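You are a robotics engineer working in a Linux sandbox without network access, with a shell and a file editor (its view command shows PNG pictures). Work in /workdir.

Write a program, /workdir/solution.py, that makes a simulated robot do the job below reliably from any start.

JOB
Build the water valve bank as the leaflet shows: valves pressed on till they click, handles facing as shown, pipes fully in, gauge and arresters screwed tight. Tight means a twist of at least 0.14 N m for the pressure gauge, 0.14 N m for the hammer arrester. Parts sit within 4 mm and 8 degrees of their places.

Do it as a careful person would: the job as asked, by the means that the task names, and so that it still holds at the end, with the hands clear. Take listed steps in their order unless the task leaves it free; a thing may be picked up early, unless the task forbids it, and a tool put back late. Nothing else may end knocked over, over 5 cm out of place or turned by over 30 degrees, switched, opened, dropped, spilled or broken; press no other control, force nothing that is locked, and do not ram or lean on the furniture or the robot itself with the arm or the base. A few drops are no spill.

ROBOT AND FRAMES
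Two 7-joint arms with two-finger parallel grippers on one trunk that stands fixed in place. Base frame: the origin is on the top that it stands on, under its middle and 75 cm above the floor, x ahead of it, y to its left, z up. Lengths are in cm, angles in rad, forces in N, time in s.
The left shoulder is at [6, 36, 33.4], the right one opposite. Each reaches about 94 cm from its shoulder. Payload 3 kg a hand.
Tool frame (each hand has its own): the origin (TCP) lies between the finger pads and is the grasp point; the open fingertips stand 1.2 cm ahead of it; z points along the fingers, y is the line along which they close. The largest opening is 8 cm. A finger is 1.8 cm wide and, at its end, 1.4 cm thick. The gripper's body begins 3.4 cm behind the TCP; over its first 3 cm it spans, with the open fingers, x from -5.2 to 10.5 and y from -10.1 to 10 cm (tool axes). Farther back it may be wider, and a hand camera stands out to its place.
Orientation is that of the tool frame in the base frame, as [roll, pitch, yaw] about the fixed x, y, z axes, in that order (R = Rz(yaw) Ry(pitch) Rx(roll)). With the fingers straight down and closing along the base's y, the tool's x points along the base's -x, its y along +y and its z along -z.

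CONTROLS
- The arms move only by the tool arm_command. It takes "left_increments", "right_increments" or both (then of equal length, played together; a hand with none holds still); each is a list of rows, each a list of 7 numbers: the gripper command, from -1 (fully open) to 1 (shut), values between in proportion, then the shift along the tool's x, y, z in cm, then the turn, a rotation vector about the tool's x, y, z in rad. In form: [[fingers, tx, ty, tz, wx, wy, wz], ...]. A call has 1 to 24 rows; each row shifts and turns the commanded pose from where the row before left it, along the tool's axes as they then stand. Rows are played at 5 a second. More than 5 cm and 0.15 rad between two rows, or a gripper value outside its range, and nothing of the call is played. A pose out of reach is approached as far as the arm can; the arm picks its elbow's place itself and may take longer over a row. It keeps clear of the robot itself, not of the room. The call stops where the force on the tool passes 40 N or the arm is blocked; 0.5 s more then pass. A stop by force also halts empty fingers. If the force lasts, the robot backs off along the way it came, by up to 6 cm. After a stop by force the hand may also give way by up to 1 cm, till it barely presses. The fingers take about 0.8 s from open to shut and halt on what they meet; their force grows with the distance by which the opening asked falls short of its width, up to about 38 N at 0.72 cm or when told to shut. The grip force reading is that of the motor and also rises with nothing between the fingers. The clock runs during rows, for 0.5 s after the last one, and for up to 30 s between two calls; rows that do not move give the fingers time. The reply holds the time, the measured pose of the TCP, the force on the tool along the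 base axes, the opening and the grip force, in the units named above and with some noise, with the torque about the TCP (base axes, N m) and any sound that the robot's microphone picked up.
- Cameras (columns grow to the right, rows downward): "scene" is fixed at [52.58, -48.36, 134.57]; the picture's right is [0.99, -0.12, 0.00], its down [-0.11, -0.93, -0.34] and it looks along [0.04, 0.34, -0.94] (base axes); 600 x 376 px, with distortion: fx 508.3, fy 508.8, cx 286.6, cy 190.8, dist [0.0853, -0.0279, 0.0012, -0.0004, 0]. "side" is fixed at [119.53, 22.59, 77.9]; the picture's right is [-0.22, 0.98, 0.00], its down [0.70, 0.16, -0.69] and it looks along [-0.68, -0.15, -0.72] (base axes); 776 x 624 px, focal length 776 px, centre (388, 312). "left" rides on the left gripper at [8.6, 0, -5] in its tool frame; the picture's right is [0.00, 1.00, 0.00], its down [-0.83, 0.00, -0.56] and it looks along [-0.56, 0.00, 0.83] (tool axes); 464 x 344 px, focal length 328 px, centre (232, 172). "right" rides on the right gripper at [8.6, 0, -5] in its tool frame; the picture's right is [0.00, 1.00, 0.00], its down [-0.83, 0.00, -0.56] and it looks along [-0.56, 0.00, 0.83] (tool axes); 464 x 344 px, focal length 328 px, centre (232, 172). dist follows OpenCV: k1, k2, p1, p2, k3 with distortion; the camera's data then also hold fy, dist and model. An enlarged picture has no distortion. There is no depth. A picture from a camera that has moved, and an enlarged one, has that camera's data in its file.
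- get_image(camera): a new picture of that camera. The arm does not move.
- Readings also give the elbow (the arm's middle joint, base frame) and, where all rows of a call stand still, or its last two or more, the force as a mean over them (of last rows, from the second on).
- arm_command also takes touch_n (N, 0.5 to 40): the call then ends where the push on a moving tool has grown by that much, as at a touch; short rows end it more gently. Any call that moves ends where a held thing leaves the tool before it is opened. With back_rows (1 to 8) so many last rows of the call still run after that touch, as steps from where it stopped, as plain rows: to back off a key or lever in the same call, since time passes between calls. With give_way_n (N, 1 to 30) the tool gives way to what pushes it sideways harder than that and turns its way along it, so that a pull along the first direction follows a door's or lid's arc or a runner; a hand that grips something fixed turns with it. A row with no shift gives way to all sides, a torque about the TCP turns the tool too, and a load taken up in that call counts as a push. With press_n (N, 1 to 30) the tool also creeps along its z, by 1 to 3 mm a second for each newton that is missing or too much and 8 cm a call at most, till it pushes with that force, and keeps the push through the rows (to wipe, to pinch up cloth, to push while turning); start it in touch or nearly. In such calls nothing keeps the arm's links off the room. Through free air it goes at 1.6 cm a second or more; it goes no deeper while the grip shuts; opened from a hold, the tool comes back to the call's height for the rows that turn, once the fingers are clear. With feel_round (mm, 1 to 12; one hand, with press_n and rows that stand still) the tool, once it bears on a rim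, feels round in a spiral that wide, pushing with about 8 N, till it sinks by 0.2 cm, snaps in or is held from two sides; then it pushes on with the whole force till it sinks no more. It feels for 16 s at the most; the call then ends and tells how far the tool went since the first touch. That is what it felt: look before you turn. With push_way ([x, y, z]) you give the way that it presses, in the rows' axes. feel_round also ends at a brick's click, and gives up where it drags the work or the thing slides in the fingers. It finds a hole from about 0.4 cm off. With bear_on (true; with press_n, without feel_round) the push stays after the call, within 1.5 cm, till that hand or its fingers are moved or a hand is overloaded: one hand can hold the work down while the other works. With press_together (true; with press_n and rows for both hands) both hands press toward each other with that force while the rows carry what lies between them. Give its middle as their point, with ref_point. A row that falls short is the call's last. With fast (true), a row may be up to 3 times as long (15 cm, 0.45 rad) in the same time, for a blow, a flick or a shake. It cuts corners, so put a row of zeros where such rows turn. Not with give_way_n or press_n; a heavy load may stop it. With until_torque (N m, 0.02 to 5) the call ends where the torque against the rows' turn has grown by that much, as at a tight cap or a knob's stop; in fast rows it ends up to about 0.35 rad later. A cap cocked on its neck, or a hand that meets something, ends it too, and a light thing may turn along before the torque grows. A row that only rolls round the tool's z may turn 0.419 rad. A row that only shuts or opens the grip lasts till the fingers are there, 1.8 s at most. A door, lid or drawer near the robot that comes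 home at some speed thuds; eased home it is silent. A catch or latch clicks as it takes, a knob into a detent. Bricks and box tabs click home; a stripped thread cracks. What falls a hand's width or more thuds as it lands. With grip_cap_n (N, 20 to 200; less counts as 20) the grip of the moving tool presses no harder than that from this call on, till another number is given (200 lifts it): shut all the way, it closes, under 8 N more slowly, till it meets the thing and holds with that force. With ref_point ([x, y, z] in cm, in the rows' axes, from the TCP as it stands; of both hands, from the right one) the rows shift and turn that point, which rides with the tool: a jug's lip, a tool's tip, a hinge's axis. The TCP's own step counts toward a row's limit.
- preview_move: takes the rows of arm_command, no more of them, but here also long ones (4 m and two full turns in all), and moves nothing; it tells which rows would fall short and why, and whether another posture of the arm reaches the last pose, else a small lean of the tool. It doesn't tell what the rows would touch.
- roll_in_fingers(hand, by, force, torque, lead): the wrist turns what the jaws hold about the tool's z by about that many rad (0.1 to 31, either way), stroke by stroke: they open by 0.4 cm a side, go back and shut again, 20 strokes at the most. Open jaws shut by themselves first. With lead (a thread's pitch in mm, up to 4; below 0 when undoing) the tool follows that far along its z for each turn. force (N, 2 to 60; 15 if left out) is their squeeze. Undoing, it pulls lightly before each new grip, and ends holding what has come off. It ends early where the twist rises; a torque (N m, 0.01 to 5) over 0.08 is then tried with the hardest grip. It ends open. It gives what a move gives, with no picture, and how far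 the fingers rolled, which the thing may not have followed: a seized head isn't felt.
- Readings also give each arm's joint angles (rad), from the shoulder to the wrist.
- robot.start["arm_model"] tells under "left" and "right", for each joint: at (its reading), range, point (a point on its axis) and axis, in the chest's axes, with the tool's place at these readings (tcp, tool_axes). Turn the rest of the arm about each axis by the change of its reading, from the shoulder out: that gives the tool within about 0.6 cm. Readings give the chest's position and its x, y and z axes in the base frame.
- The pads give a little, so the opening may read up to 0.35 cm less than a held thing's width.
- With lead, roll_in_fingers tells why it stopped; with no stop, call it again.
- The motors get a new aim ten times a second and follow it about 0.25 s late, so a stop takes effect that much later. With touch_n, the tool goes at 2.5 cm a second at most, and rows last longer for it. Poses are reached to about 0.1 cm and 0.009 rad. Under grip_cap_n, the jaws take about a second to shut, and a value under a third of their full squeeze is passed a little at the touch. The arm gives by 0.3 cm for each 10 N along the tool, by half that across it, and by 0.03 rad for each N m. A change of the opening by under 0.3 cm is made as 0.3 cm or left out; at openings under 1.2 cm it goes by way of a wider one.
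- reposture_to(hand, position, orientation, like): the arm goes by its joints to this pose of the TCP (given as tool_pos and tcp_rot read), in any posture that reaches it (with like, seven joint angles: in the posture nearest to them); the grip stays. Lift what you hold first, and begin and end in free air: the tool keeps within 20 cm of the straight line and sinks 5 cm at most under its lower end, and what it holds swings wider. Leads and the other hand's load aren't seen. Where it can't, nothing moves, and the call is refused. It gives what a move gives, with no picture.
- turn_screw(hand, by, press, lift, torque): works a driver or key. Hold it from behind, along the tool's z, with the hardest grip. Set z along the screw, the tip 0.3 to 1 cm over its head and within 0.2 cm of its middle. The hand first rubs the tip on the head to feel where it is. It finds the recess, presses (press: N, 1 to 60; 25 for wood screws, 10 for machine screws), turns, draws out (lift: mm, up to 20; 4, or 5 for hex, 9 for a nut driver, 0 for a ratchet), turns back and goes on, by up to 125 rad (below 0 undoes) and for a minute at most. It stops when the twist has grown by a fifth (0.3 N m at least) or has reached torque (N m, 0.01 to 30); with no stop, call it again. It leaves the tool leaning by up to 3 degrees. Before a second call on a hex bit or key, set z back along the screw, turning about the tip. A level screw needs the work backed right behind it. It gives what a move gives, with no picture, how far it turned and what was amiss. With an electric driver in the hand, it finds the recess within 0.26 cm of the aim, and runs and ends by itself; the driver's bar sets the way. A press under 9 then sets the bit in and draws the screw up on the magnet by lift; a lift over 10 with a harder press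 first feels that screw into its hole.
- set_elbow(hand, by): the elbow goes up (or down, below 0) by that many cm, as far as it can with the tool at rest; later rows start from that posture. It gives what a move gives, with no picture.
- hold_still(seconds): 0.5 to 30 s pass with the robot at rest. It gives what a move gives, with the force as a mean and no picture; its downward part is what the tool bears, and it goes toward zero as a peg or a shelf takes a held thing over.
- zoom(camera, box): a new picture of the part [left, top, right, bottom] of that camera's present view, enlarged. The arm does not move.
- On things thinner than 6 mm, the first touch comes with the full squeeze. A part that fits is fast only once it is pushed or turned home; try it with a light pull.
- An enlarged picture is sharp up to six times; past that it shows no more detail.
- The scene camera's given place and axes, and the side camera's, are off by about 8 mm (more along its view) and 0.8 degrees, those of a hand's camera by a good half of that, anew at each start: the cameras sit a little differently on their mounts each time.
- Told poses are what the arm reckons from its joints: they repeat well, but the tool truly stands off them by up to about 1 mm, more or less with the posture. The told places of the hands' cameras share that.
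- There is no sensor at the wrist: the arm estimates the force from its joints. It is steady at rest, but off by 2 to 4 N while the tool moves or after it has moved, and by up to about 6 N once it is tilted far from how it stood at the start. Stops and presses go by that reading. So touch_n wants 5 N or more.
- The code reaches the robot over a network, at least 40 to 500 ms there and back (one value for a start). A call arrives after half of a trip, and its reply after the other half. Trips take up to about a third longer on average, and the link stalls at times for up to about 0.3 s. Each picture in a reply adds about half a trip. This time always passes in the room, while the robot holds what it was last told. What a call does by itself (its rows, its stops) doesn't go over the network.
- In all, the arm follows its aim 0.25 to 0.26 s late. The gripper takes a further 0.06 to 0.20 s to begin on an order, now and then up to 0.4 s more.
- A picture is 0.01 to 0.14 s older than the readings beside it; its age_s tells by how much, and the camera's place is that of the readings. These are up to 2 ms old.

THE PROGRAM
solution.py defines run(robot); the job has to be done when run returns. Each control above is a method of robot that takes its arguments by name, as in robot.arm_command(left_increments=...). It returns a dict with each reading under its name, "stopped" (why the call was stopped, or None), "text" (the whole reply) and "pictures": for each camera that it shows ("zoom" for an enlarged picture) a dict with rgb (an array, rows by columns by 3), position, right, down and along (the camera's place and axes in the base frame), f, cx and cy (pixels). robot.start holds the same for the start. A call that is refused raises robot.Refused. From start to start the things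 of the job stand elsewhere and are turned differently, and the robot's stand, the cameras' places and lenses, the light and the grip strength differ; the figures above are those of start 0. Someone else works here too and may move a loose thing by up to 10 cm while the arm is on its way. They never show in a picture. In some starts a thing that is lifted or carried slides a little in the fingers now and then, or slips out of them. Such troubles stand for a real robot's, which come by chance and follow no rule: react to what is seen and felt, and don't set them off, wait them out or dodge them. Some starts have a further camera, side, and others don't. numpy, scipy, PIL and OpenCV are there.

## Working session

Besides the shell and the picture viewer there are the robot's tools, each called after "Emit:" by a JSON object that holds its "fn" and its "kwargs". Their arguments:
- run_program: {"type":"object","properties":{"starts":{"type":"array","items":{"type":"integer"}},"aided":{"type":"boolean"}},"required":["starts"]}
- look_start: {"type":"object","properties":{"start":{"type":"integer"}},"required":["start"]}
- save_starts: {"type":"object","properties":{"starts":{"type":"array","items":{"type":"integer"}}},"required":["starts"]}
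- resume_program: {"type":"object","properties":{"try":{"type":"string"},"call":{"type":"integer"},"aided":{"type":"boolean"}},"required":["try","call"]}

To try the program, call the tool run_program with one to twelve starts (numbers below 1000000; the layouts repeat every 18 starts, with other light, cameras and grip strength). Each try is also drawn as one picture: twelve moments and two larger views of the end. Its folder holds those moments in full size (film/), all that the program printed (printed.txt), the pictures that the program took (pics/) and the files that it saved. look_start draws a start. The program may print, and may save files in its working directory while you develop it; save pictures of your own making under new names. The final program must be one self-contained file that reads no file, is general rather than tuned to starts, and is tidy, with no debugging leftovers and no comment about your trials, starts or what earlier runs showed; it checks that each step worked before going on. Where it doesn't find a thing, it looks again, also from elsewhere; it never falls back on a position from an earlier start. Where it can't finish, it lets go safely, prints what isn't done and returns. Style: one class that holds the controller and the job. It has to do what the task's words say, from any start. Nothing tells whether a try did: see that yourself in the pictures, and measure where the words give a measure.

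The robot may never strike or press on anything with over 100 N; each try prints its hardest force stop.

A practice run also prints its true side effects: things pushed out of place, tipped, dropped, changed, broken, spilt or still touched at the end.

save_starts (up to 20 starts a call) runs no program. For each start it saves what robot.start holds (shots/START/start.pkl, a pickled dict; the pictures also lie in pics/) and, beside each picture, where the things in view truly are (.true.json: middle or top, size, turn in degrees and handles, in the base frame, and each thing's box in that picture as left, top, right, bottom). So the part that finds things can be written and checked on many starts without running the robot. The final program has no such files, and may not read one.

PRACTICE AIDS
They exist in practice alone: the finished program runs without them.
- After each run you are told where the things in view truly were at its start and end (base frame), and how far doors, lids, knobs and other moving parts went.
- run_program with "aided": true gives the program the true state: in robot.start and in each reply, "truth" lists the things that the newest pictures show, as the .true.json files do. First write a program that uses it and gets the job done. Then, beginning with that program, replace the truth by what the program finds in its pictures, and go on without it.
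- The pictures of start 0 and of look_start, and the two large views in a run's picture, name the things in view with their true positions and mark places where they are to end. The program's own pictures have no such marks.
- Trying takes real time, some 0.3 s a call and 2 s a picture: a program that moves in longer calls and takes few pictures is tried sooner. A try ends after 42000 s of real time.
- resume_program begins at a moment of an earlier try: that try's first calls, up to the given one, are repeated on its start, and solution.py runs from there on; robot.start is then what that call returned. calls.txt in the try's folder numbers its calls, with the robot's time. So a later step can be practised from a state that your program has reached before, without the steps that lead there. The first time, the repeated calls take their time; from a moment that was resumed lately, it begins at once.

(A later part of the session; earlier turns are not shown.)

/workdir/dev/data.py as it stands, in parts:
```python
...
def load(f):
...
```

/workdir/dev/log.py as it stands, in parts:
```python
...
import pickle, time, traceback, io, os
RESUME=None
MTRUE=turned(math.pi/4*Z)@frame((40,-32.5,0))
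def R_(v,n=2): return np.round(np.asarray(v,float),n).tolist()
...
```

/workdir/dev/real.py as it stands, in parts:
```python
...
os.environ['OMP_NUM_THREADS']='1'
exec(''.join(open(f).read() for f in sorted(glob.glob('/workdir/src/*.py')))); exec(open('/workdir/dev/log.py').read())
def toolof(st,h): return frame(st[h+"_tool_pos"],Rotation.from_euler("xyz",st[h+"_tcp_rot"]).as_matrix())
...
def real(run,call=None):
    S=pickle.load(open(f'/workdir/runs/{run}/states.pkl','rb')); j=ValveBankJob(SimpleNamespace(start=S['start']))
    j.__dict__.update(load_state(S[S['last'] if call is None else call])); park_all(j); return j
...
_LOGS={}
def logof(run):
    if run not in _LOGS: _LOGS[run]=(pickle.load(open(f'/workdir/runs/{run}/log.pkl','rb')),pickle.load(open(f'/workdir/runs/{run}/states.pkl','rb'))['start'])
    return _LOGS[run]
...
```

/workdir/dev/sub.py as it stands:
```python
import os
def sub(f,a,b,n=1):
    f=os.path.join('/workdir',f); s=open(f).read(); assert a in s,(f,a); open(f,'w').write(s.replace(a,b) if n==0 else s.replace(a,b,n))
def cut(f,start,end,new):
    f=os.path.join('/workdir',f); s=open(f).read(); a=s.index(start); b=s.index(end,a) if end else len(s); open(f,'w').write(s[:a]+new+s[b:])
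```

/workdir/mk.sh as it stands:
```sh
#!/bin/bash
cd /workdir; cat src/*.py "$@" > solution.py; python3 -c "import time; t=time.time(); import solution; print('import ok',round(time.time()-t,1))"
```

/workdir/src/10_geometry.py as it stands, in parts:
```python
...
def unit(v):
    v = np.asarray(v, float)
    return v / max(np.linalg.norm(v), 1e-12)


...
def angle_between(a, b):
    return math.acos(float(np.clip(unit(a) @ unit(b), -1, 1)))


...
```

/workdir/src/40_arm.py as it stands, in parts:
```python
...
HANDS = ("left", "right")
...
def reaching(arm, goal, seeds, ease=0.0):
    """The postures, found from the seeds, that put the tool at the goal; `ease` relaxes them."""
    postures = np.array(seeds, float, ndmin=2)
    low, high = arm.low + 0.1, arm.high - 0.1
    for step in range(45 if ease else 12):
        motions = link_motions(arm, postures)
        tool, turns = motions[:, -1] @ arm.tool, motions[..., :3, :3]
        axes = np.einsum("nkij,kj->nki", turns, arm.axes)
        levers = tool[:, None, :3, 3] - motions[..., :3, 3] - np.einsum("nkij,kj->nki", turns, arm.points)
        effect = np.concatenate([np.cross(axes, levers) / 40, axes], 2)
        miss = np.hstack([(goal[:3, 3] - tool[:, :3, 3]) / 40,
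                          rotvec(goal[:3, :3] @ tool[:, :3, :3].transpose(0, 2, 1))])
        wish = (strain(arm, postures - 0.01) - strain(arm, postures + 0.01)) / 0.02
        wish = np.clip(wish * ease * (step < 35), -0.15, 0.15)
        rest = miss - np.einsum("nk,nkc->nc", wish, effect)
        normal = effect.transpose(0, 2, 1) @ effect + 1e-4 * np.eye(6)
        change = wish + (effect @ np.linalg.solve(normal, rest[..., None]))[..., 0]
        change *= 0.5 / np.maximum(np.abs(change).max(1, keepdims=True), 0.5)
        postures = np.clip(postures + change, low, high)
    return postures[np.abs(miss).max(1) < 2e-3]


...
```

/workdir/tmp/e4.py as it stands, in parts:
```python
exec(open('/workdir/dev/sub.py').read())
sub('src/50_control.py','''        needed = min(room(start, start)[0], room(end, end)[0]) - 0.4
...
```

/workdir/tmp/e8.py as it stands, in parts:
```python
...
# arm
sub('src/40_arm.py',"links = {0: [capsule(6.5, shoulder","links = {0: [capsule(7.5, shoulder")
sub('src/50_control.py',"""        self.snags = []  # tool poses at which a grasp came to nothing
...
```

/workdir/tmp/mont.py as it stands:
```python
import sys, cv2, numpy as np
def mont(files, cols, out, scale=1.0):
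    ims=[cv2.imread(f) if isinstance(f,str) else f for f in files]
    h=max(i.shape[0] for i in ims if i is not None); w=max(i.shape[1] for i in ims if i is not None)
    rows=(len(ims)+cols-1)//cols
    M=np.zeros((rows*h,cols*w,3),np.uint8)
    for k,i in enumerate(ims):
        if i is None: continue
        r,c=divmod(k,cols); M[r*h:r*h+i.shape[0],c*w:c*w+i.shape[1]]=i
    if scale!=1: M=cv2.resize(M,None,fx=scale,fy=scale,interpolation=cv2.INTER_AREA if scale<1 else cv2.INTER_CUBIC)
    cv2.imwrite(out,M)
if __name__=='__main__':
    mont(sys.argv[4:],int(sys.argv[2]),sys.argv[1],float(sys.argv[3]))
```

```bash
cd /workdir && python3 - <<'E'
import pickle
from collections import Counter,defaultdict
R=pickle.load(open('tmp/g2.pkl','rb'))
D=defaultdict(Counter)
for r in R:
    if r[0]=='across': D[(round(round(r[3]/.15)*.15,2),round(round(r[2]/.15)*.15,2))][r[4]]+=1
for k in sorted(D): print(k,dict(D[k]))
print([(float(r[1]),float(r[3]),r[4],r[5]) for r in R if r[0]=='ends' and r[1]>.95])
E
```

```text
(-0.3, 0.45) {'ok': 2}
(-0.3, 0.75) {'ok': 1}
(0.0, 0.3) {'ok': 1}
(0.0, 0.45) {'ok': 3}
(0.0, 0.6) {'ok': 4}
(0.0, 0.9) {'ok': 1}
(0.15, -0.15) {'ok': 14}
(0.15, 0.0) {'ok': 4}
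(0.15, 0.15) {'ok': 5}
(0.15, 0.3) {'ok': 2}
(0.15, 0.45) {'ok': 22, 'MISS': 2, 'lost': 2}
(0.15, 0.6) {'ok': 3, 'MISS': 1}
(0.15, 0.75) {'ok': 3}
(0.15, 0.9) {'ok': 1}
(0.15, 1.05) {'ok': 1}
(0.3, -0.45) {'ok': 1}
(0.3, -0.15) {'ok': 3}
(0.3, 0.0) {'ok': 40, 'lost': 1}
(0.3, 0.15) {'ok': 51}
(0.3, 0.3) {'ok': 30, 'lost': 3}
(0.3, 0.45) {'ok': 19, 'lost': 1}
(0.3, 0.6) {'ok': 8}
(0.3, 0.75) {'ok': 3}
(0.3, 1.65) {'ok': 1}
[(1.09, -0.26, 'ok', '240'), (1.04, 0.87, 'ok', '240'), (1.03, 0.26, 'ok', '244'), (1.06, 0.25, 'ok', '250'), (1.12, -0.0, 'ok', '251'), (1.04, 0.26, 'ok', '251'), (1.1, 0.49, 'ok', '258'), (1.1, 0.25, 'ok', '262'), (1.41, 0.49, 'ok', '262'), (0.98, 0.51, 'ok', '267'), (1.08, 0.0, 'ok', '269'), (1.28, 0.67, 'MISS', '274'), (1.31, 0.22, 'MISS', '279'), (1.11, 0.26, 'ok', '280'), (1.08, 0.26, 'ok', '280'), (1.35, 0.26, 'ok', '281'), (1.03, 0.49, 'ok', '285')]
```

```bash
cd /workdir && cat > tmp/v3.py <<'E'
exec(open('/workdir/dev/real.py').read())
for run,ns in (('034_start283',(696,699)),('033_start271',(524,))):
    L,_=logof(run)
    for e in L:
        if e['n'] in ns: print(e['n'],e['st']['right_joint angles'],e['st']['right_tool_pos'])
j=real('034_start283',66); print(j.arms['right'].low,j.arms['right'].high)
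q=[]
for run in sorted(os.path.basename(p) for p in glob.glob('/workdir/runs/034*')):
    L,_=logof(run)
    for e in L:
        if e['cam'] in HANDS: q.append((round(e['st'][e['cam']+'_joint angles'][3],2),e['cam'][0],e['tag'][-12:],run[-3:],e['n']))
    _LOGS.clear()
print(sorted(q)[:40])
E
python3 tmp/v3.py; grep -h "stretched" runs/03[134]_*/trace.txt | cut -c1-70 | head -20
```

```text
696 [0.96, 1.031, -0.045, 0.85, 0.061, 1.229, 1.126] [52.93, 28.7, 18.36]
699 [0.962, 1.199, -0.04, 0.771, 0.056, 1.138, 1.122] [53.16, 29.27, 9.49]
524 [0.887, 1.082, 0.082, 0.752, -0.077, 1.309, -1.536] [54.26, 27.58, 18.33]
[-2.862 -1.728 -2.862  0.105 -2.862 -0.576 -3.648] [2.862 1.728 2.862 3.037 2.862 3.124 2.077]
[(0.68, 'l', 't/fetch/pick', '275', 320), (0.68, 'l', 't/fetch/pick', '275', 321), (0.77, 'r', 't/fetch/pick', '283', 699), (0.82, 'r', 't/fetch/pick', '279', 374), (0.82, 'r', 't/fetch/pick', '279', 375), (0.85, 'r', 't/fetch/pick', '283', 696), (0.85, 'r', 't/fetch/pick', '283', 697), (0.88, 'l', 't/fetch/pick', '277', 376), (0.88, 'l', 't/fetch/pick', '277', 377), (0.9, 'r', 'k/check_hold', '279', 383), (0.9, 'r', 't/fetch/pick', '279', 377), (1.0, 'r', 't/fetch/pick', '280', 221), (1.0, 'r', 't/fetch/pick', '280', 222), (1.01, 'r', 't/fetch/pick', '280', 224), (1.04, 'r', 'k/check_hold', '280', 230), (1.06, 'l', 't/fetch/pick', '280', 820), (1.09, 'l', 't/fetch/pick', '281', 769), (1.09, 'l', 't/fetch/pick', '283', 934), (1.1, 'l', 't/fetch/pick', '275', 323), (1.1, 'l', 't/fetch/pick', '275', 514), (1.1, 'l', 't/fetch/pick', '276', 791), (1.1, 'l', 't/fetch/pick', '277', 379), (1.1, 'l', 't/fetch/pick', '277', 643), (1.1, 'l', 't/fetch/pick', '278', 695), (1.1, 'l', 't/fetch/pick', '279', 841), (1.1, 'l', 't/fetch/pick', '285', 777), (1.11, 'l', 'k/check_hold', '280',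 828), (1.11, 'l', 't/fetch/pick', '284', 625), (1.12, 'l', 'k/check_hold', '283', 942), (1.12, 'l', 't/fetch/pick', '282', 768), (1.12, 'l', 't/fetch/pick', '286', 559), (1.13, 'l', 't/fetch/pick', '280', 914), (1.14, 'l', 'k/check_hold', '275', 522), (1.14, 'l', 'k/check_hold', '279', 849), (1.14, 'l', 't/fetch/pick', '283', 1054), (1.15, 'l', 'k/check_hold', '276', 799), (1.15, 'l', 'k/check_hold', '277', 651), (1.15, 'l', 'k/check_hold', '278', 703), (1.15, 'l', 'k/check_hold', '281', 777), (1.15, 'l', 'k/check_hold', '284', 633)]
    . 526 t1279 pick arm_ r {} p[54.38, 27.58, 13.4] F[0.0, -1.1, -0.7
    . 527 t1280 pick arm_ r {} p[54.33, 27.51, 12.46] F[0.2, 1.1, -0.5
    . 528 t1281 withdraw arm_ r {} p[54.25, 27.48, 15.74] F[0.0, -2.4,
    . 529 t1282 withdraw arm_ r {} p[54.19, 27.26, 19.06] F[0.7, 2.3, 
    . 701 t1683 pick arm_ r {'touch_n': 10} p[53.01, 29.23, 4.07] F[0.
    . 702 t1685 pick arm_ r {'touch_n': 10} p[52.91, 29.15, 3.23] F[-0
```

```bash
cd /workdir && cat > tmp/e.py <<'E'
exec(open('/workdir/dev/sub.py').read())
sub('src/40_arm.py','''    low, high = arm.low + 0.1, arm.high - 0.1
''','''    low, high = arm.low + 0.1, arm.high - 0.1
    low[3] = 0.8  # straight moves fall short with a straighter elbow
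''')
E
python3 tmp/e.py && ./mk.sh && cat src/10_geometry.py && sed -n 1,58p src/40_arm.py
```

```text
import ok 1.1
# ---------------------------------------------------------------- poses

X, Y, Z = np.eye(3)


def unit(v):
    v = np.asarray(v, float)
    return v / max(np.linalg.norm(v), 1e-12)


def rot(vector):
    return cv2.Rodrigues(np.array(vector, float))[0]


def rotvec(matrix):
    return Rotation.from_matrix(matrix[..., :3, :3]).as_rotvec()


def frame(place=(0, 0, 0), axes=None):
    pose = np.eye(4)
    pose[:3, 3] = place
    if axes is not None:
        pose[:3, :3] = axes
    return pose


def turned(vector):
    return frame(axes=rot(vector))


def raised(pose, height):
    return frame(height * Z) @ pose


def backed(pose, distance):
    return pose @ frame(-distance * Z)


def inverse(pose):
    return frame(-pose[:3, 3] @ pose[:3, :3], pose[:3, :3].T)


def apply(pose, points):
    """The points carried by one pose, or by each of a stack of poses."""
    shift = pose[:3, 3] if pose.ndim == 2 else pose[:, None, :3, 3]
    return np.asarray(points, float) @ np.swapaxes(pose[..., :3, :3], -1, -2) + shift


def nudged(pose, step):
    """The pose after a small shift and turn along its own axes."""
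    return pose @ frame(step[:3], rot(step[3:]))


def axes_from(z, x):
    z = unit(z)
    x = unit(x - z * (z @ x))
    return np.column_stack([x, np.cross(z, x), z])


def heading(angle):
    return np.array([math.cos(angle), math.sin(angle), 0.0])


def angle_between(a, b):
    return math.acos(float(np.clip(unit(a) @ unit(b), -1, 1)))


def gap(a, b):
    """Distance and angle between two poses."""
    return np.linalg.norm(a[:3, 3] - b[:3, 3]), np.linalg.norm(rotvec(a[:3, :3].T @ b[:3, :3]))


def between(a, b, share):
    turn = rotvec(a[:3, :3].T @ b[:3, :3])
    return frame(a[:3, 3] + share * (b[:3, 3] - a[:3, 3]), a[:3, :3] @ rot(share * turn))


def around(count):
    return np.arange(count) * 2 * math.pi / count


# ---------------------------------------------------------------- shapes, made of convex solids

NOTHING, BLUE, RED, DARK, WHITE, BRASS, COPPER, STEEL, BEVEL, WOOD, PLAIN = range(11)
Solid = namedtuple("Solid", "tone corners normals offsets middle radius")
Skin = namedtuple("Skin", "points normals tones")


def body(shape, pose=None, **more):
    return SimpleNamespace(shape=shape, pose=np.eye(4) if pose is None else pose, **more)


def without(things, *left_out):
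    return [thing for thing in things if not any(thing is other for other in left_out)]


def solid(tone, points):
    hull = ConvexHull(points)
    planes = np.unique(hull.equations.round(5), axis=0)
    corners = np.asarray(points, float)[hull.vertices]
    middle = (corners.min(0) + corners.max(0)) / 2
    return Solid(tone, corners, planes[:, :3], -planes[:, 3], middle,
                 np.linalg.norm(corners - middle, axis=1).max())


def moved(shape, pose):
    return [solid(piece.tone, apply(pose, piece.corners)) for piece in shape]


def block(tone, xs, ys, zs, bevel=0.0):
    low, high = np.array([xs, ys, zs], float).T
    signs = np.array(list(itertools.product((-1, 1), repeat=3)))
    insets = bevel * np.array([[0, 1, 1], [1, 0, 1], [1, 1, 0], [.3, .3, 1], [.3, 1, .3], [1, .3, .3]])
    return solid(tone, np.vstack([(low + high) / 2 + signs * ((high - low) / 2 - i) for i in insets]))


def loft(*levels):
    """A plain solid through rectangles, each given as (z, xs, ys)."""
    return solid(PLAIN, [(x, y, z) for z, xs, ys in levels for x in xs for y in ys])


def lathe(tone, profile, at=(0, 0, 0), axis=Z, sides=24, phase=0.0):
    """A convex solid of revolution; the profile lists (height, radius)."""
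    angles = phase + around(sides)
    grow = 1.0 if sides == 6 else 2 / (1 + math.cos(math.pi / sides))
    points = np.vstack([np.column_stack([r * grow * np.cos(angles), r * grow * np.sin(angles),
                                         np.full(sides, h)]) for h, r in profile])
    return solid(tone, apply(frame(at, axes_from(axis, Y if abs(axis[0]) > 0.9 else X)), points))


def rod(tone, low, high, radius, **where):
    return lathe(tone, [(low, radius), (high, radius)], **where)


def capsule(radius, *centres):
    ways = [unit(way) for way in itertools.product((-1, 0, 1), repeat=3) if any(way)]
    return solid(PLAIN, [centre + radius * way for centre in centres for way in ways])


def corners_of(shape):
    return np.vstack([piece.corners for piece in shape])


def outside(piece, points):
    """How far at least each point is from the solid; negative inside it."""
    return (points @ piece.normals.T - piece.offsets).max(-1)


def skin(shape, spacing):
    """Evenly spread points on the outer surface of a shape."""
    found = []
    for piece in shape:
        hull = ConvexHull(piece.corners)
        points, normals = [], []
        for triangle, plane in zip(piece.corners[hull.simplices], hull.equations):
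            count = math.ceil(np.linalg.norm(triangle - np.roll(triangle, 1, 0), axis=1).max() / spacing)
            i, j = np.triu_indices(count + 1)
            points.append(np.column_stack([i, j - i, count - j]) @ triangle / count)
            normals.append(np.tile(plane[:3], (len(i), 1)))
        points, normals = np.vstack(points), np.vstack(normals)
        keep = np.unique(np.round(points / spacing + normals), axis=0, return_index=True)[1]
        for other in without(shape, piece):
            keep = keep[outside(other, points[keep] + 0.01 * normals[keep]) > 0]
        found.append((points[keep], normals[keep], np.full(len(keep), piece.tone)))
    return Skin(*map(np.concatenate, zip(*found)))


def distances(points, bodies, enough):
    """How far each point is from the bodies, as far as that is under `enough`."""
    flat, margin = np.reshape(points, (-1, 3)), max(enough, 0)
    least = np.full(len(flat), float(enough))
    for thing in (thing for thing in bodies if thing.shape):
        local, corners = apply(inverse(thing.pose), flat), corners_of(thing.shape)
        rows = np.flatnonzero(((local > corners.min(0) - margin) & (local < corners.max(0) + margin)).all(1))
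        local = local[rows]
        for piece in thing.shape if len(rows) else ():
            near = ((local - piece.middle) ** 2).sum(1) < (piece.radius + margin) ** 2
            least[rows[near]] = np.minimum(least[rows[near]], outside(piece, local[near]))
    return least.reshape(np.shape(points)[:-1])


def clearance(points, bodies, enough):
    return distances(points, bodies, enough).min()


# ---------------------------------------------------------------- the robot's own shape and joints

HANDS = ("left", "right")
OTHER = dict(zip(HANDS, HANDS[::-1]))
FINGER = [loft((1.2, (-.9, .9), (0, 1.3)), (-1.0, (-.95, .95), (0, 1.45))),
          loft((-1.0, (-.95, .95), (0, 1.45)), (-2.5, (-1.05, 1.05), (0, 2.6)), (-3.6, (-1.05, 1.05), (0, 2.6)))]
PALM = [loft((-3.5, (-2, 2), (-10.1, 10.1)), (-8, (-3.2, 3.2), (-10.4, 10.4)), (-11, (-3.2, 3.2), (-10.4, 10.4))),
        block(PLAIN, (-5.2, -2), (-1.7, 1.7), (-8.7, -5))]
CAMERA_HOUSING = [loft((-4.6, (7.6, 10.5), (-1.6, 1.6)), (-9, (7, 11.4), (-2, 2))),
                  block(PLAIN, (2, 10), (-2, 2), (-11, -7.5))]
FINGER_POINTS = skin(FINGER, 0.5).points
PALM_POINTS = skin(PALM + CAMERA_HOUSING, 1.3).points
CAMERA = frame((8.6, 0, -5), axes_from((-0.56, 0, 0.83), Y))
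MAST = rod(PLAIN, 0, 90, 6.5, at=(-1, -2.5, 0))


def finger_poses(width):
    return frame(width / 2 * Y), turned(math.pi * Z) @ frame(width / 2 * Y)


def hand_bodies(tool, width, housing=True):
    return ([body(FINGER, tool @ pose) for pose in finger_poses(width)]
            + [body(PALM + CAMERA_HOUSING if housing else PALM, tool)])


def finger_points(width):
    return np.vstack([apply(pose, FINGER_POINTS) for pose in finger_poses(width)])


def hand_rooms(tools, widths, obstacles, enough):
    """Clearance of a hand at each of these poses, if it has any; the palm is given a wider berth than the fingers."""
    tools, sides = np.array(tools), np.sign(finger_points(1)[:, 1:2]) * Y
    fingers = finger_points(0) + np.reshape(widths, (-1, 1, 1)) / 2 * sides
    rooms = distances(apply(tools, fingers), obstacles, enough).min(1)
    free = rooms > -0.3
    rooms[free] = np.minimum(rooms[free], distances(apply(tools[free], PALM_POINTS), obstacles, enough + 0.4).min(1) - 0.4)
    return rooms


def hand_room(tools, width, obstacles, enough):
    return hand_rooms(tools, width, obstacles, enough).min()


def grasp_rooms(tools, openings, obstacles):
    """Clearance of a hand that comes in along its fingers to each of these poses, and then lifts."""
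    rooms = hand_rooms(tools, openings, obstacles, 0.7)
    for step, size in ((backed, 2), (backed, 5), (backed, 16), (raised, 3), (raised, 7)):
        if (free := rooms > -0.3).any():
            rooms[free] = np.minimum(rooms[free], hand_rooms(step(tools[free], size), openings[free], obstacles, 0.7))
    return rooms


def looking_at(target, distance, side, lean):
    """The tool pose that shows the target from that distance, with the camera toward the given side."""
    axes = axes_from(-Z, heading(side)) @ rot(lean * Y)
    camera = frame(axes=axes) @ CAMERA
    return frame(target - distance * camera[:3, 2] - camera[:3, 3], axes)
```

```bash
cd /workdir && sed -n 23,281p src/35_search.py
```

```text
def on_level(view, pixels, heights):
    eye, rays = rays_of(view, pixels)
    return eye + rays * ((heights - eye[2]) / np.minimum(rays[:, 2], -1e-3))[:, None]


def guesses(view, kind, rest, pixels, blur, grounds=()):
    """Resting poses that put an anchor of the kind on one of the pixels, with their scores, best first.

    A pose scores where the faces it turns to the camera show their tones, and loses where the key
    tone goes on past its outline. Without grounds, things rest on the table.
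    """
    points, normals, tones = kind.skin
    shuffled = np.random.default_rng(0).permutation(len(points))
    groups = [(tone, worth, shuffled[tones[shuffled] == tone][:90])
              for tone, worth in {**TRUST, BEVEL: 0.5}.items() if (tones == tone).sum() > 8]
    maps = {tone: tone_map(view, tone, blur) for tone, _, _ in groups}
    rim = shuffled[tones[shuffled] == rest.key]
    eye, total, found = camera_pose(view)[:3, 3], sum(worth for _, worth, _ in groups), []

    def shown(tone, places, weights):
        spots = project(view, places)
        values = np.where(in_picture(view, spots), sampled(maps[tone], spots), 0.3)
        return (values * weights).sum(1) / (weights.sum(1) + 0.5)

    for anchor in rest.anchors:
        heights = np.full(len(pixels), apply(rest.pose, anchor)[2])
        heights += ground_under(grounds, on_level(view, pixels, heights + BOARD_TOP), -FOOT)
        spots = on_level(view, pixels, heights)
        toward = (eye - spots) / np.linalg.norm(eye - spots, axis=1)[:, None]
        for angle in around(rest.headings):
            axes = rot(angle * Z) @ rest.pose[:3, :3]
            offsets, ways = (points - anchor) @ axes.T, normals @ axes.T
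            score = np.zeros(len(spots))
            for tone, worth, chosen in groups:
                chosen = chosen[(ways[chosen] @ toward.T).max(1) > 0.2]
                if len(chosen):
                    score += worth / total * shown(tone, spots[:, None] + offsets[chosen],
                                                   np.maximum(toward @ ways[chosen].T, 0))
            edge = rim[np.abs(ways[rim] @ toward.T).min(1) < 0.4][:40]
            if len(edge):
                score -= 0.6 * shown(rest.key, spots[:, None] + offsets[edge] + 0.6 * ways[edge],
                                     np.abs(toward @ ways[edge].T) < 0.4)
            found += [(score[k], frame(spots[k] - axes @ anchor, axes), pixels[k])
                      for k in np.argsort(-score)[:25 + 600 // rest.headings] if score[k] > 0.1]
    return sorted(found, key=lambda guess: -guess[0])


def ground_under(grounds, points, inset=0.0):
    """Height of the table or the grounds, which are the board and the manifold's plate, below each point."""
    heights = np.zeros(len(points))
    for ground, top in zip(grounds, (BOARD_TOP, PLATE_TOP)):
        slab, local = ground.shape[0], apply(inverse(ground.pose), points) * (1, 1, 0)
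        heights[outside(slab, local + slab.middle[2] * Z) < -inset] = top
    return heights


def level_freedom(thing):
    return freedom(thing, (3, 3, 0.001), (1e-4, 1e-4, 0.1))


def part_freedom(thing, shift, turn, axes, pivot):
    """Like `freedom`, but a round part keeps its spin, which no picture shows."""
    _, pose, information = freedom(thing, shift, turn, axes, pivot)
    information[5, 5] += 0 if thing.kind.handle else 1e6
    return thing, pose, information


def copy_of(thing, turn=0.0):
    return body(thing.shape, thing.pose @ turned(turn * Z), kind=thing.kind)


def middle_of(thing):
    return apply(thing.pose, thing.kind.middle)


def upright(thing):
    return abs(thing.pose[2, 2]) > 0.99


def headroom(thing, grounds):
    """How far the part is above the ground; negative if it would be sunk into it."""
    points = apply(thing.pose, thing.kind.skin.points[::2])
    return (points[:, 2] - ground_under(grounds, points, 0.4)).min()


def settle(thing, views, grounds, others, spans=(0.8, 0.4, 0.2, 0.12), height=0.25):
    """Fits a resting part to the views. A standing one is put right on the ground."""
    middle = thing.kind.middle
    if not upright(thing):
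        free = part_freedom(thing, (1.5, 1.5, height), (0.25, 0.25, 0.4), np.eye(4), middle)
        return fit(thing, views, others, [free], spans) * (abs(thing.pose[2, 2]) < 0.75)
    for stage in (spans[:1], spans[1:]) if spans[1:] else (spans,):
        level = ground_under(grounds, middle_of(thing)[None], -FOOT)[0]
        thing.pose = raised(thing.pose, level + middle[2] - middle_of(thing)[2])
        match = fit(thing, views, others, [part_freedom(thing, (1.5, 1.5, 0.01), (0.002, 0.002, 0.4), np.eye(4), middle)], stage)
        if match < 0.25:
            break
    return match


def bed(thing, views, grounds, others):
    """Lays a part that lies all but flat right on the ground, if the views allow; pictures tell depth badly."""
    levels = ground_under(grounds, apply(thing.pose, thing.kind.core), 0.2)
    middle = middle_of(thing) * (1, 1, 0) + (levels[0] + thing.kind.girth) * Z
    if abs(thing.pose[2, 2]) < 0.12 and np.ptp(levels) == 0 and abs(middle[2] - middle_of(thing)[2]) < 0.6:
        flat = copy_of(thing)
        flat.pose = frame(middle, axes_from(thing.pose[:3, 2] * (1, 1, 0), thing.pose[:3, 0])) @ frame(-thing.kind.middle)
        level = frame(axes=axes_from(flat.pose[:3, 2], Z))
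        free = part_freedom(flat, (0.04, 0.5, 0.5), (0.1, 0.01, 0.2), level, thing.kind.middle)
        if fit(flat, views, others, [free], (0.3, 0.2, 0.12)) > thing.match - 0.08:
            thing.pose = flat.pose


def agreement(thing, views, others):
    """The area on which the views bear out the part's key tone, less that on which they don't."""
    total, key = 0.0, thing.kind.rests[0].key
    for view in views:
        if (grid := pixel_grid(view, thing, 700)) is not None:
            _, owner, tone = cast(view, [thing, *others, *view.screens], grid)
            shown = likeness(sampled(view.rgb, grid), key).ravel()[(owner == 0) & (tone == key)]
            total += (2 * shown - 1).sum() * ((grid[1, 1, 0] - grid[0, 0, 0]) / scale_at(view, middle_of(thing))) ** 2
    return total


def in_sight(view, thing, others):
    """The share of the part's length that the view shows."""
    spots = project(view, apply(thing.pose, thing.kind.core))
    return (in_picture(view, spots, 6) & (cast(view, [thing, *others, *view.screens], spots)[1] == 0)).mean()


def overlaps(thing, others):
    return clearance(apply(thing.pose, thing.kind.core), others, 0.3) < 0.2


def unexplained(view, key, pixels, known, margin):
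    """Which of the pixels lie clear of the screens and of the key tone on known things."""
    halo = margin * np.array([(0, 0), (1, 0), (-1, 0), (0, 1), (0, -1)])
    _, owner, tone = cast(view, view.screens + known, pixels[:, None] + halo)
    return ~((tone == key) | (tone == COPPER) & (key == BRASS) | ((tone == PLAIN) & (owner < len(view.screens)))).reshape(-1, 5).any(1)


def hints_in(view, kind, rest, grounds, known, tries=5):
    """Likely parts of the kind, resting that way, that the view shows besides the known things."""
    scale = min(scale_at(view, on_level(view, view.size[None] / 2, np.zeros(1))[0]), 25)
    pixels = key_pixels(view, rest.key, max(2, round(0.45 * scale)))
    spots = apply(inverse(grounds[0].pose), on_level(view, pixels, np.full(len(pixels), 2.0)))
    pixels = pixels[(np.abs(spots[:, :2] - (0, 8)) < (60, 32)).all(1)]
    if len(pixels):
        pixels = pixels[unexplained(view, rest.key, pixels, known, 0.35 * scale)]
    tried, found = [], []
    for _, pose, pixel in guesses(view, kind, rest, pixels, max(0.7, 0.15 * scale), grounds) if len(pixels) else ():
        ends, thing = apply(pose, [kind.middle, rest.anchors[0]]), body(kind.shape, pose, kind=kind)
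        if len(tried) == tries + len(found):
            break
        if (any(np.abs(ends - other).max() < 1.3 and abs(pose[:3, 2] @ axis) > 0.9 for other, axis in tried)
                or cast(view, found, pixel)[1][0] >= 0 or clearance(apply(pose, kind.core), known, 0) < -0.4
                or in_sight(view, thing, known) < 0.45):
            continue
        tried.append((ends, pose[:3, 2]))
        thing.match = settle(thing, [view], grounds, known + found)
        if thing.match > 0.5 and not overlaps(thing, known + found):
            found.append(thing)
    return found


def confirmed(thing, views, grounds, others):
    """A copy of the part fitted to all views that show it; one view alone counts for less."""
    views = [view for view in views if in_sight(view, thing, others) > 0.45]
    height = 0.5 if len(views) > 1 else 0.25
    best = copy_of(thing)
    best.match = settle(best, views, grounds, others, height=height)
    if thing.kind.handle and best.match > 0.4:
        def merit(other):
            return agreement(other, views, others) + 4 * min(headroom(other, grounds) + 0.3, 0)

        rolled = max((copy_of(best, roll) for roll in around(20)), key=merit)
        if gap(rolled.pose, best.pose)[1] > 0.1:
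            rolled.match = settle(rolled, views, grounds, others, height=height)
            best = max(best, rolled, key=lambda other: merit(other) + 5 * other.match)
    bed(best, views, grounds, others)
    best.match -= 0.12 * (len(views) < 2) + 0.4 * max(-0.4 - headroom(best, grounds), 0)
    return best


def new_parts(views, kinds, usual, grounds, known):
    """Parts that the views agree on besides the known things, resting in their usual ways or not."""
    found, doubtful = [], []

    def weigh(hints, enough):
        for hint in sorted(hints, key=lambda thing: -thing.match):
            if hint.match > 0.45 and not overlaps(hint, found):
                thing = confirmed(hint, views, grounds, known + found)
                if not overlaps(thing, known + found):
                    (found if thing.match > enough else doubtful).append(thing)

    for view, kind in itertools.product(views, kinds):
        for rest in kind.rests[::-1]:
            if rest.usual == usual:
                weigh(hints_in(view, kind, rest, grounds, known + found), 0.76)
    weigh(list(doubtful), 0.6)
    return sorted(found, key=lambda thing: -thing.match)


def wrong_way_up(valve, view, others):
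    """Whether a close view shows the valve's foot where its top was taken to be.

    Two fine seams run round its body, and they lie half a millimetre nearer to the foot.
    """
    valve = copy_of(valve)
    fit(valve, [view], others, [part_freedom(valve, 0.2, 0.05, None, valve.kind.middle)], (0.3, 0.15, 0.08))
    heights, eye = np.arange(-1.3, 1.3, 0.01), apply(inverse(valve.pose), camera_pose(view)[:3, 3])
    facing = np.array([heading(math.atan2(eye[1], eye[0]) + angle) for angle in np.linspace(-1, 1, 41)])
    points = apply(valve.pose, valve.kind.middle + 1.34 * facing[:, None] + heights[:, None] * Z)
    spots, depths = project(view, points), apply(inverse(camera_pose(view)), points[:, ::20])[..., 2]
    nearest = cast(view, [valve, *others, *view.screens], spots[:, ::20])[0].reshape(depths.shape)
    shown = (np.abs(nearest - depths) < 0.1).all(1) & in_picture(view, spots).all(1)
    if shown.sum() < 10:
        return False
    light = np.log(sampled(view.rgb, spots[shown]).mean(2) + 25)
    lines = np.minimum(np.abs(light - median_filter(light, (1, 21), mode="nearest")), 0.2).mean(0)
    seams = [np.argmax(lines * side) for side in (heights < 0, heights > 0)]
    return lines[seams].min() > 0.04 and abs(np.ptp(heights[seams]) - 1.475) < 0.05 and heights[seams].mean() > 0.01


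def manifold_in(view):
    """The manifold's pose as the view shows it, or None."""
    scale = scale_at(view, on_level(view, view.size[None] / 2, np.zeros(1))[0])
    pixels = key_pixels(view, RED, max(2, round(0.5 * scale)))[:6000]
    if not len(pixels):
        return None
    for _, pose, _ in guesses(view, MANIFOLD, MANIFOLD.rests[0], pixels, max(1.5, 0.4 * scale))[:3]:
        bank = body(MANIFOLD.shape, pose)
        match = fit(bank, [view], [], [level_freedom(bank), freedom(view.station, 0.9, 0.015)], (2, 1, 0.5))
        view.station.pose = np.eye(4)
        if match > 0.55:
            return bank.pose
    return None


def leaflet_in(view, board):
    """The leaflet, sought behind the board as the outline with the whitest inside; and how clear it is."""
    along, up = np.linspace(-20, 20, 21), np.linspace(1, 30, 16)
    rim = [(x, height, 0, way) for x in along for height, way in ((0, 1), (31, -1))]
    rim = np.array(rim + [(side * 21.3, height, -side, 0) for height in up for side in (-1, 1)])
    sheet = np.array([X, (0, 0.5, 0.866)])
    white = cv2.GaussianBlur(likeness(view.rgb, WHITE), (0, 0), 1.0)
    best = (0.0, None)
    for angle, y in itertools.product(np.arange(-0.6, 0.6, 0.03), np.arange(18, 36, 0.6)):
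        poses = np.array([board.pose @ frame((x, y, 0), rot(angle * Z)) for x in np.arange(-16, 16, 0.8)])
        inner, outer = (project(view, apply(poses, (rim[:, :2] + step * rim[:, 2:]) @ sheet)) for step in (0.6, -0.6))
        seen = in_picture(view, inner) & in_picture(view, outer)
        contrast = np.clip(sampled(white, inner) - sampled(white, outer), -0.1, 0.4) * np.minimum(sampled(white, inner), 1)
        scores = (contrast * seen).sum(1) / (seen.sum(1) + 15)
        best = max(best, (scores.max(), poses[scores.argmax()]), key=lambda guess: guess[0])
    return best
```

```bash
cd /workdir && (python3 dev/dry.py 17 17 9 > tmp/d1.txt 2>&1 & python3 dev/dry.py 17 0 13 > tmp/d2.txt 2>&1; wait); cat tmp/d1.txt tmp/d2.txt | cut -c1-600
```

```text
17 ok lP5 >[15,14](4s) lS5[0,15] >[25,14](5s) lP4 R|lP5[-35,5] R|rS6[-12,19] >[-8,14](7s) lS6[-8,14] >[25,14](13s) lP3 R|lP4 R|lP4 R|lP4 R|rS6[-31,16] >[-18,14](17s) rP4 L|lM0 L|lM0 L|lM0 L|lM0 L|lM0 L|lM0 L|lM0 L| 122s
9 ok rS6[-15,11] >[-1,14](9s) rP4 L|lP4 R|lS5[-31,1] >[-18,14](6s) rP3 L|rP4 L|lP4 R|lP5 R|lS5[-35,8] >[-22,14](20s) rP4 L|lM0 L|lM0 L|lM0 L|lM0 L|lM0 L|lM0 L|lM0 L| 95s
0 ok rS5[-14,12] >[-15,14](14s) lP3 R|rS4[-15,14] >[-18,11](12s) rP4 L|lS6[-38,4] >[21,11](12s) lP4 R|lP4 R|lS4[-35,-3] >[-32,-2](10s) lP4 R|lP5 R|lS6[0,13] >[25,11](10s) lP4 R|lM0 L|lM0 L|lM0 L|lM0 L|lM0 L|lM0 L|lM0 L| 131s
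13 ok lM0 L|lS5[-21,10] >[25,12](11s) lP3 R|lS6[-39,4] >[21,12](13s) lP4 R|lP3 R|lP4 R|rP4 L|lS5[-24,-8] >[-22,14](11s) lP4 R|lM0 L|lM0 L|lM0 L|lM0 L|lM0 L|lM0 L|lM0 L| 102s
```

```bash
cd /workdir && ./mk.sh && wc -l solution.py && grep -c "^class " solution.py && grep -nE "open\(|pickle|truth|/workdir|import os|time\.sleep|dev only" solution.py; grep -n "print(" solution.py; python3 - <<'E'
import ast,re
s=open('/workdir/solution.py').read(); t=ast.parse(s)
names=[n.name for n in ast.walk(t) if isinstance(n,ast.FunctionDef)]+[x.id for n in t.body if isinstance(n,ast.Assign) for g in n.targets for x in ast.walk(g) if isinstance(x,ast.Name)]+[a.asname or a.name for n in t.body if isinstance(n,(ast.Import,ast.ImportFrom)) for a in n.names]
print('used once:',[n for n in names if len(re.findall(r'\b'+n+r'\b',s))<2])
print('longest line',max(map(len,s.split('\n'))))
E
cp solution.py tmp/solution_clean_036.py
```

```text
import ok 1.2
2025 solution.py
1
1962:                print(f"Clearing the hands: {trouble}")
2003:                print(f"{seat.name}: {trouble}")
2019:            print(f"Stopped: {trouble}")
2021:        print("Not done: " + ", ".join(seat.name for seat in self.undone()) if self.undone() else "The valve bank is built.")
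used once: ['angle_between', '__init__']
longest line 139
```

```bash
cd /workdir && cat > tmp/e.py <<'E'
exec(open('/workdir/dev/sub.py').read())
old='''def angle_between(a, b):
    return math.acos(float(np.clip(unit(a) @ unit(b), -1, 1)))


'''
sub('src/10_geometry.py',old,'')
sub('dev/log.py','RESUME=None\n','RESUME=None\n'+old.rstrip()+'\n')
E
python3 tmp/e.py && ./mk.sh && grep -c angle_between solution.py; python3 - <<'E'
import ast,builtins,symtable
s=open('/workdir/solution.py').read()
import importlib.util,sys
sys.path.insert(0,'/workdir'); import solution
def walk(t):
    for y in t.get_symbols():
        if y.is_global() and y.is_referenced() and not hasattr(solution,y.get_name()) and not hasattr(builtins,y.get_name()): print('undefined',y.get_name(),t.get_name())
    for c in t.get_children(): walk(c)
walk(symtable.symtable(s,'s','exec')); print('names checked')
E
cp solution.py tmp/solution_clean_036.py
```

```text
import ok 1.2
0
undefined roll top
undefined yaw top
undefined tone top
undefined colour top
undefined hand top
undefined side top
undefined height top
undefined x top
undefined y top
names checked
```

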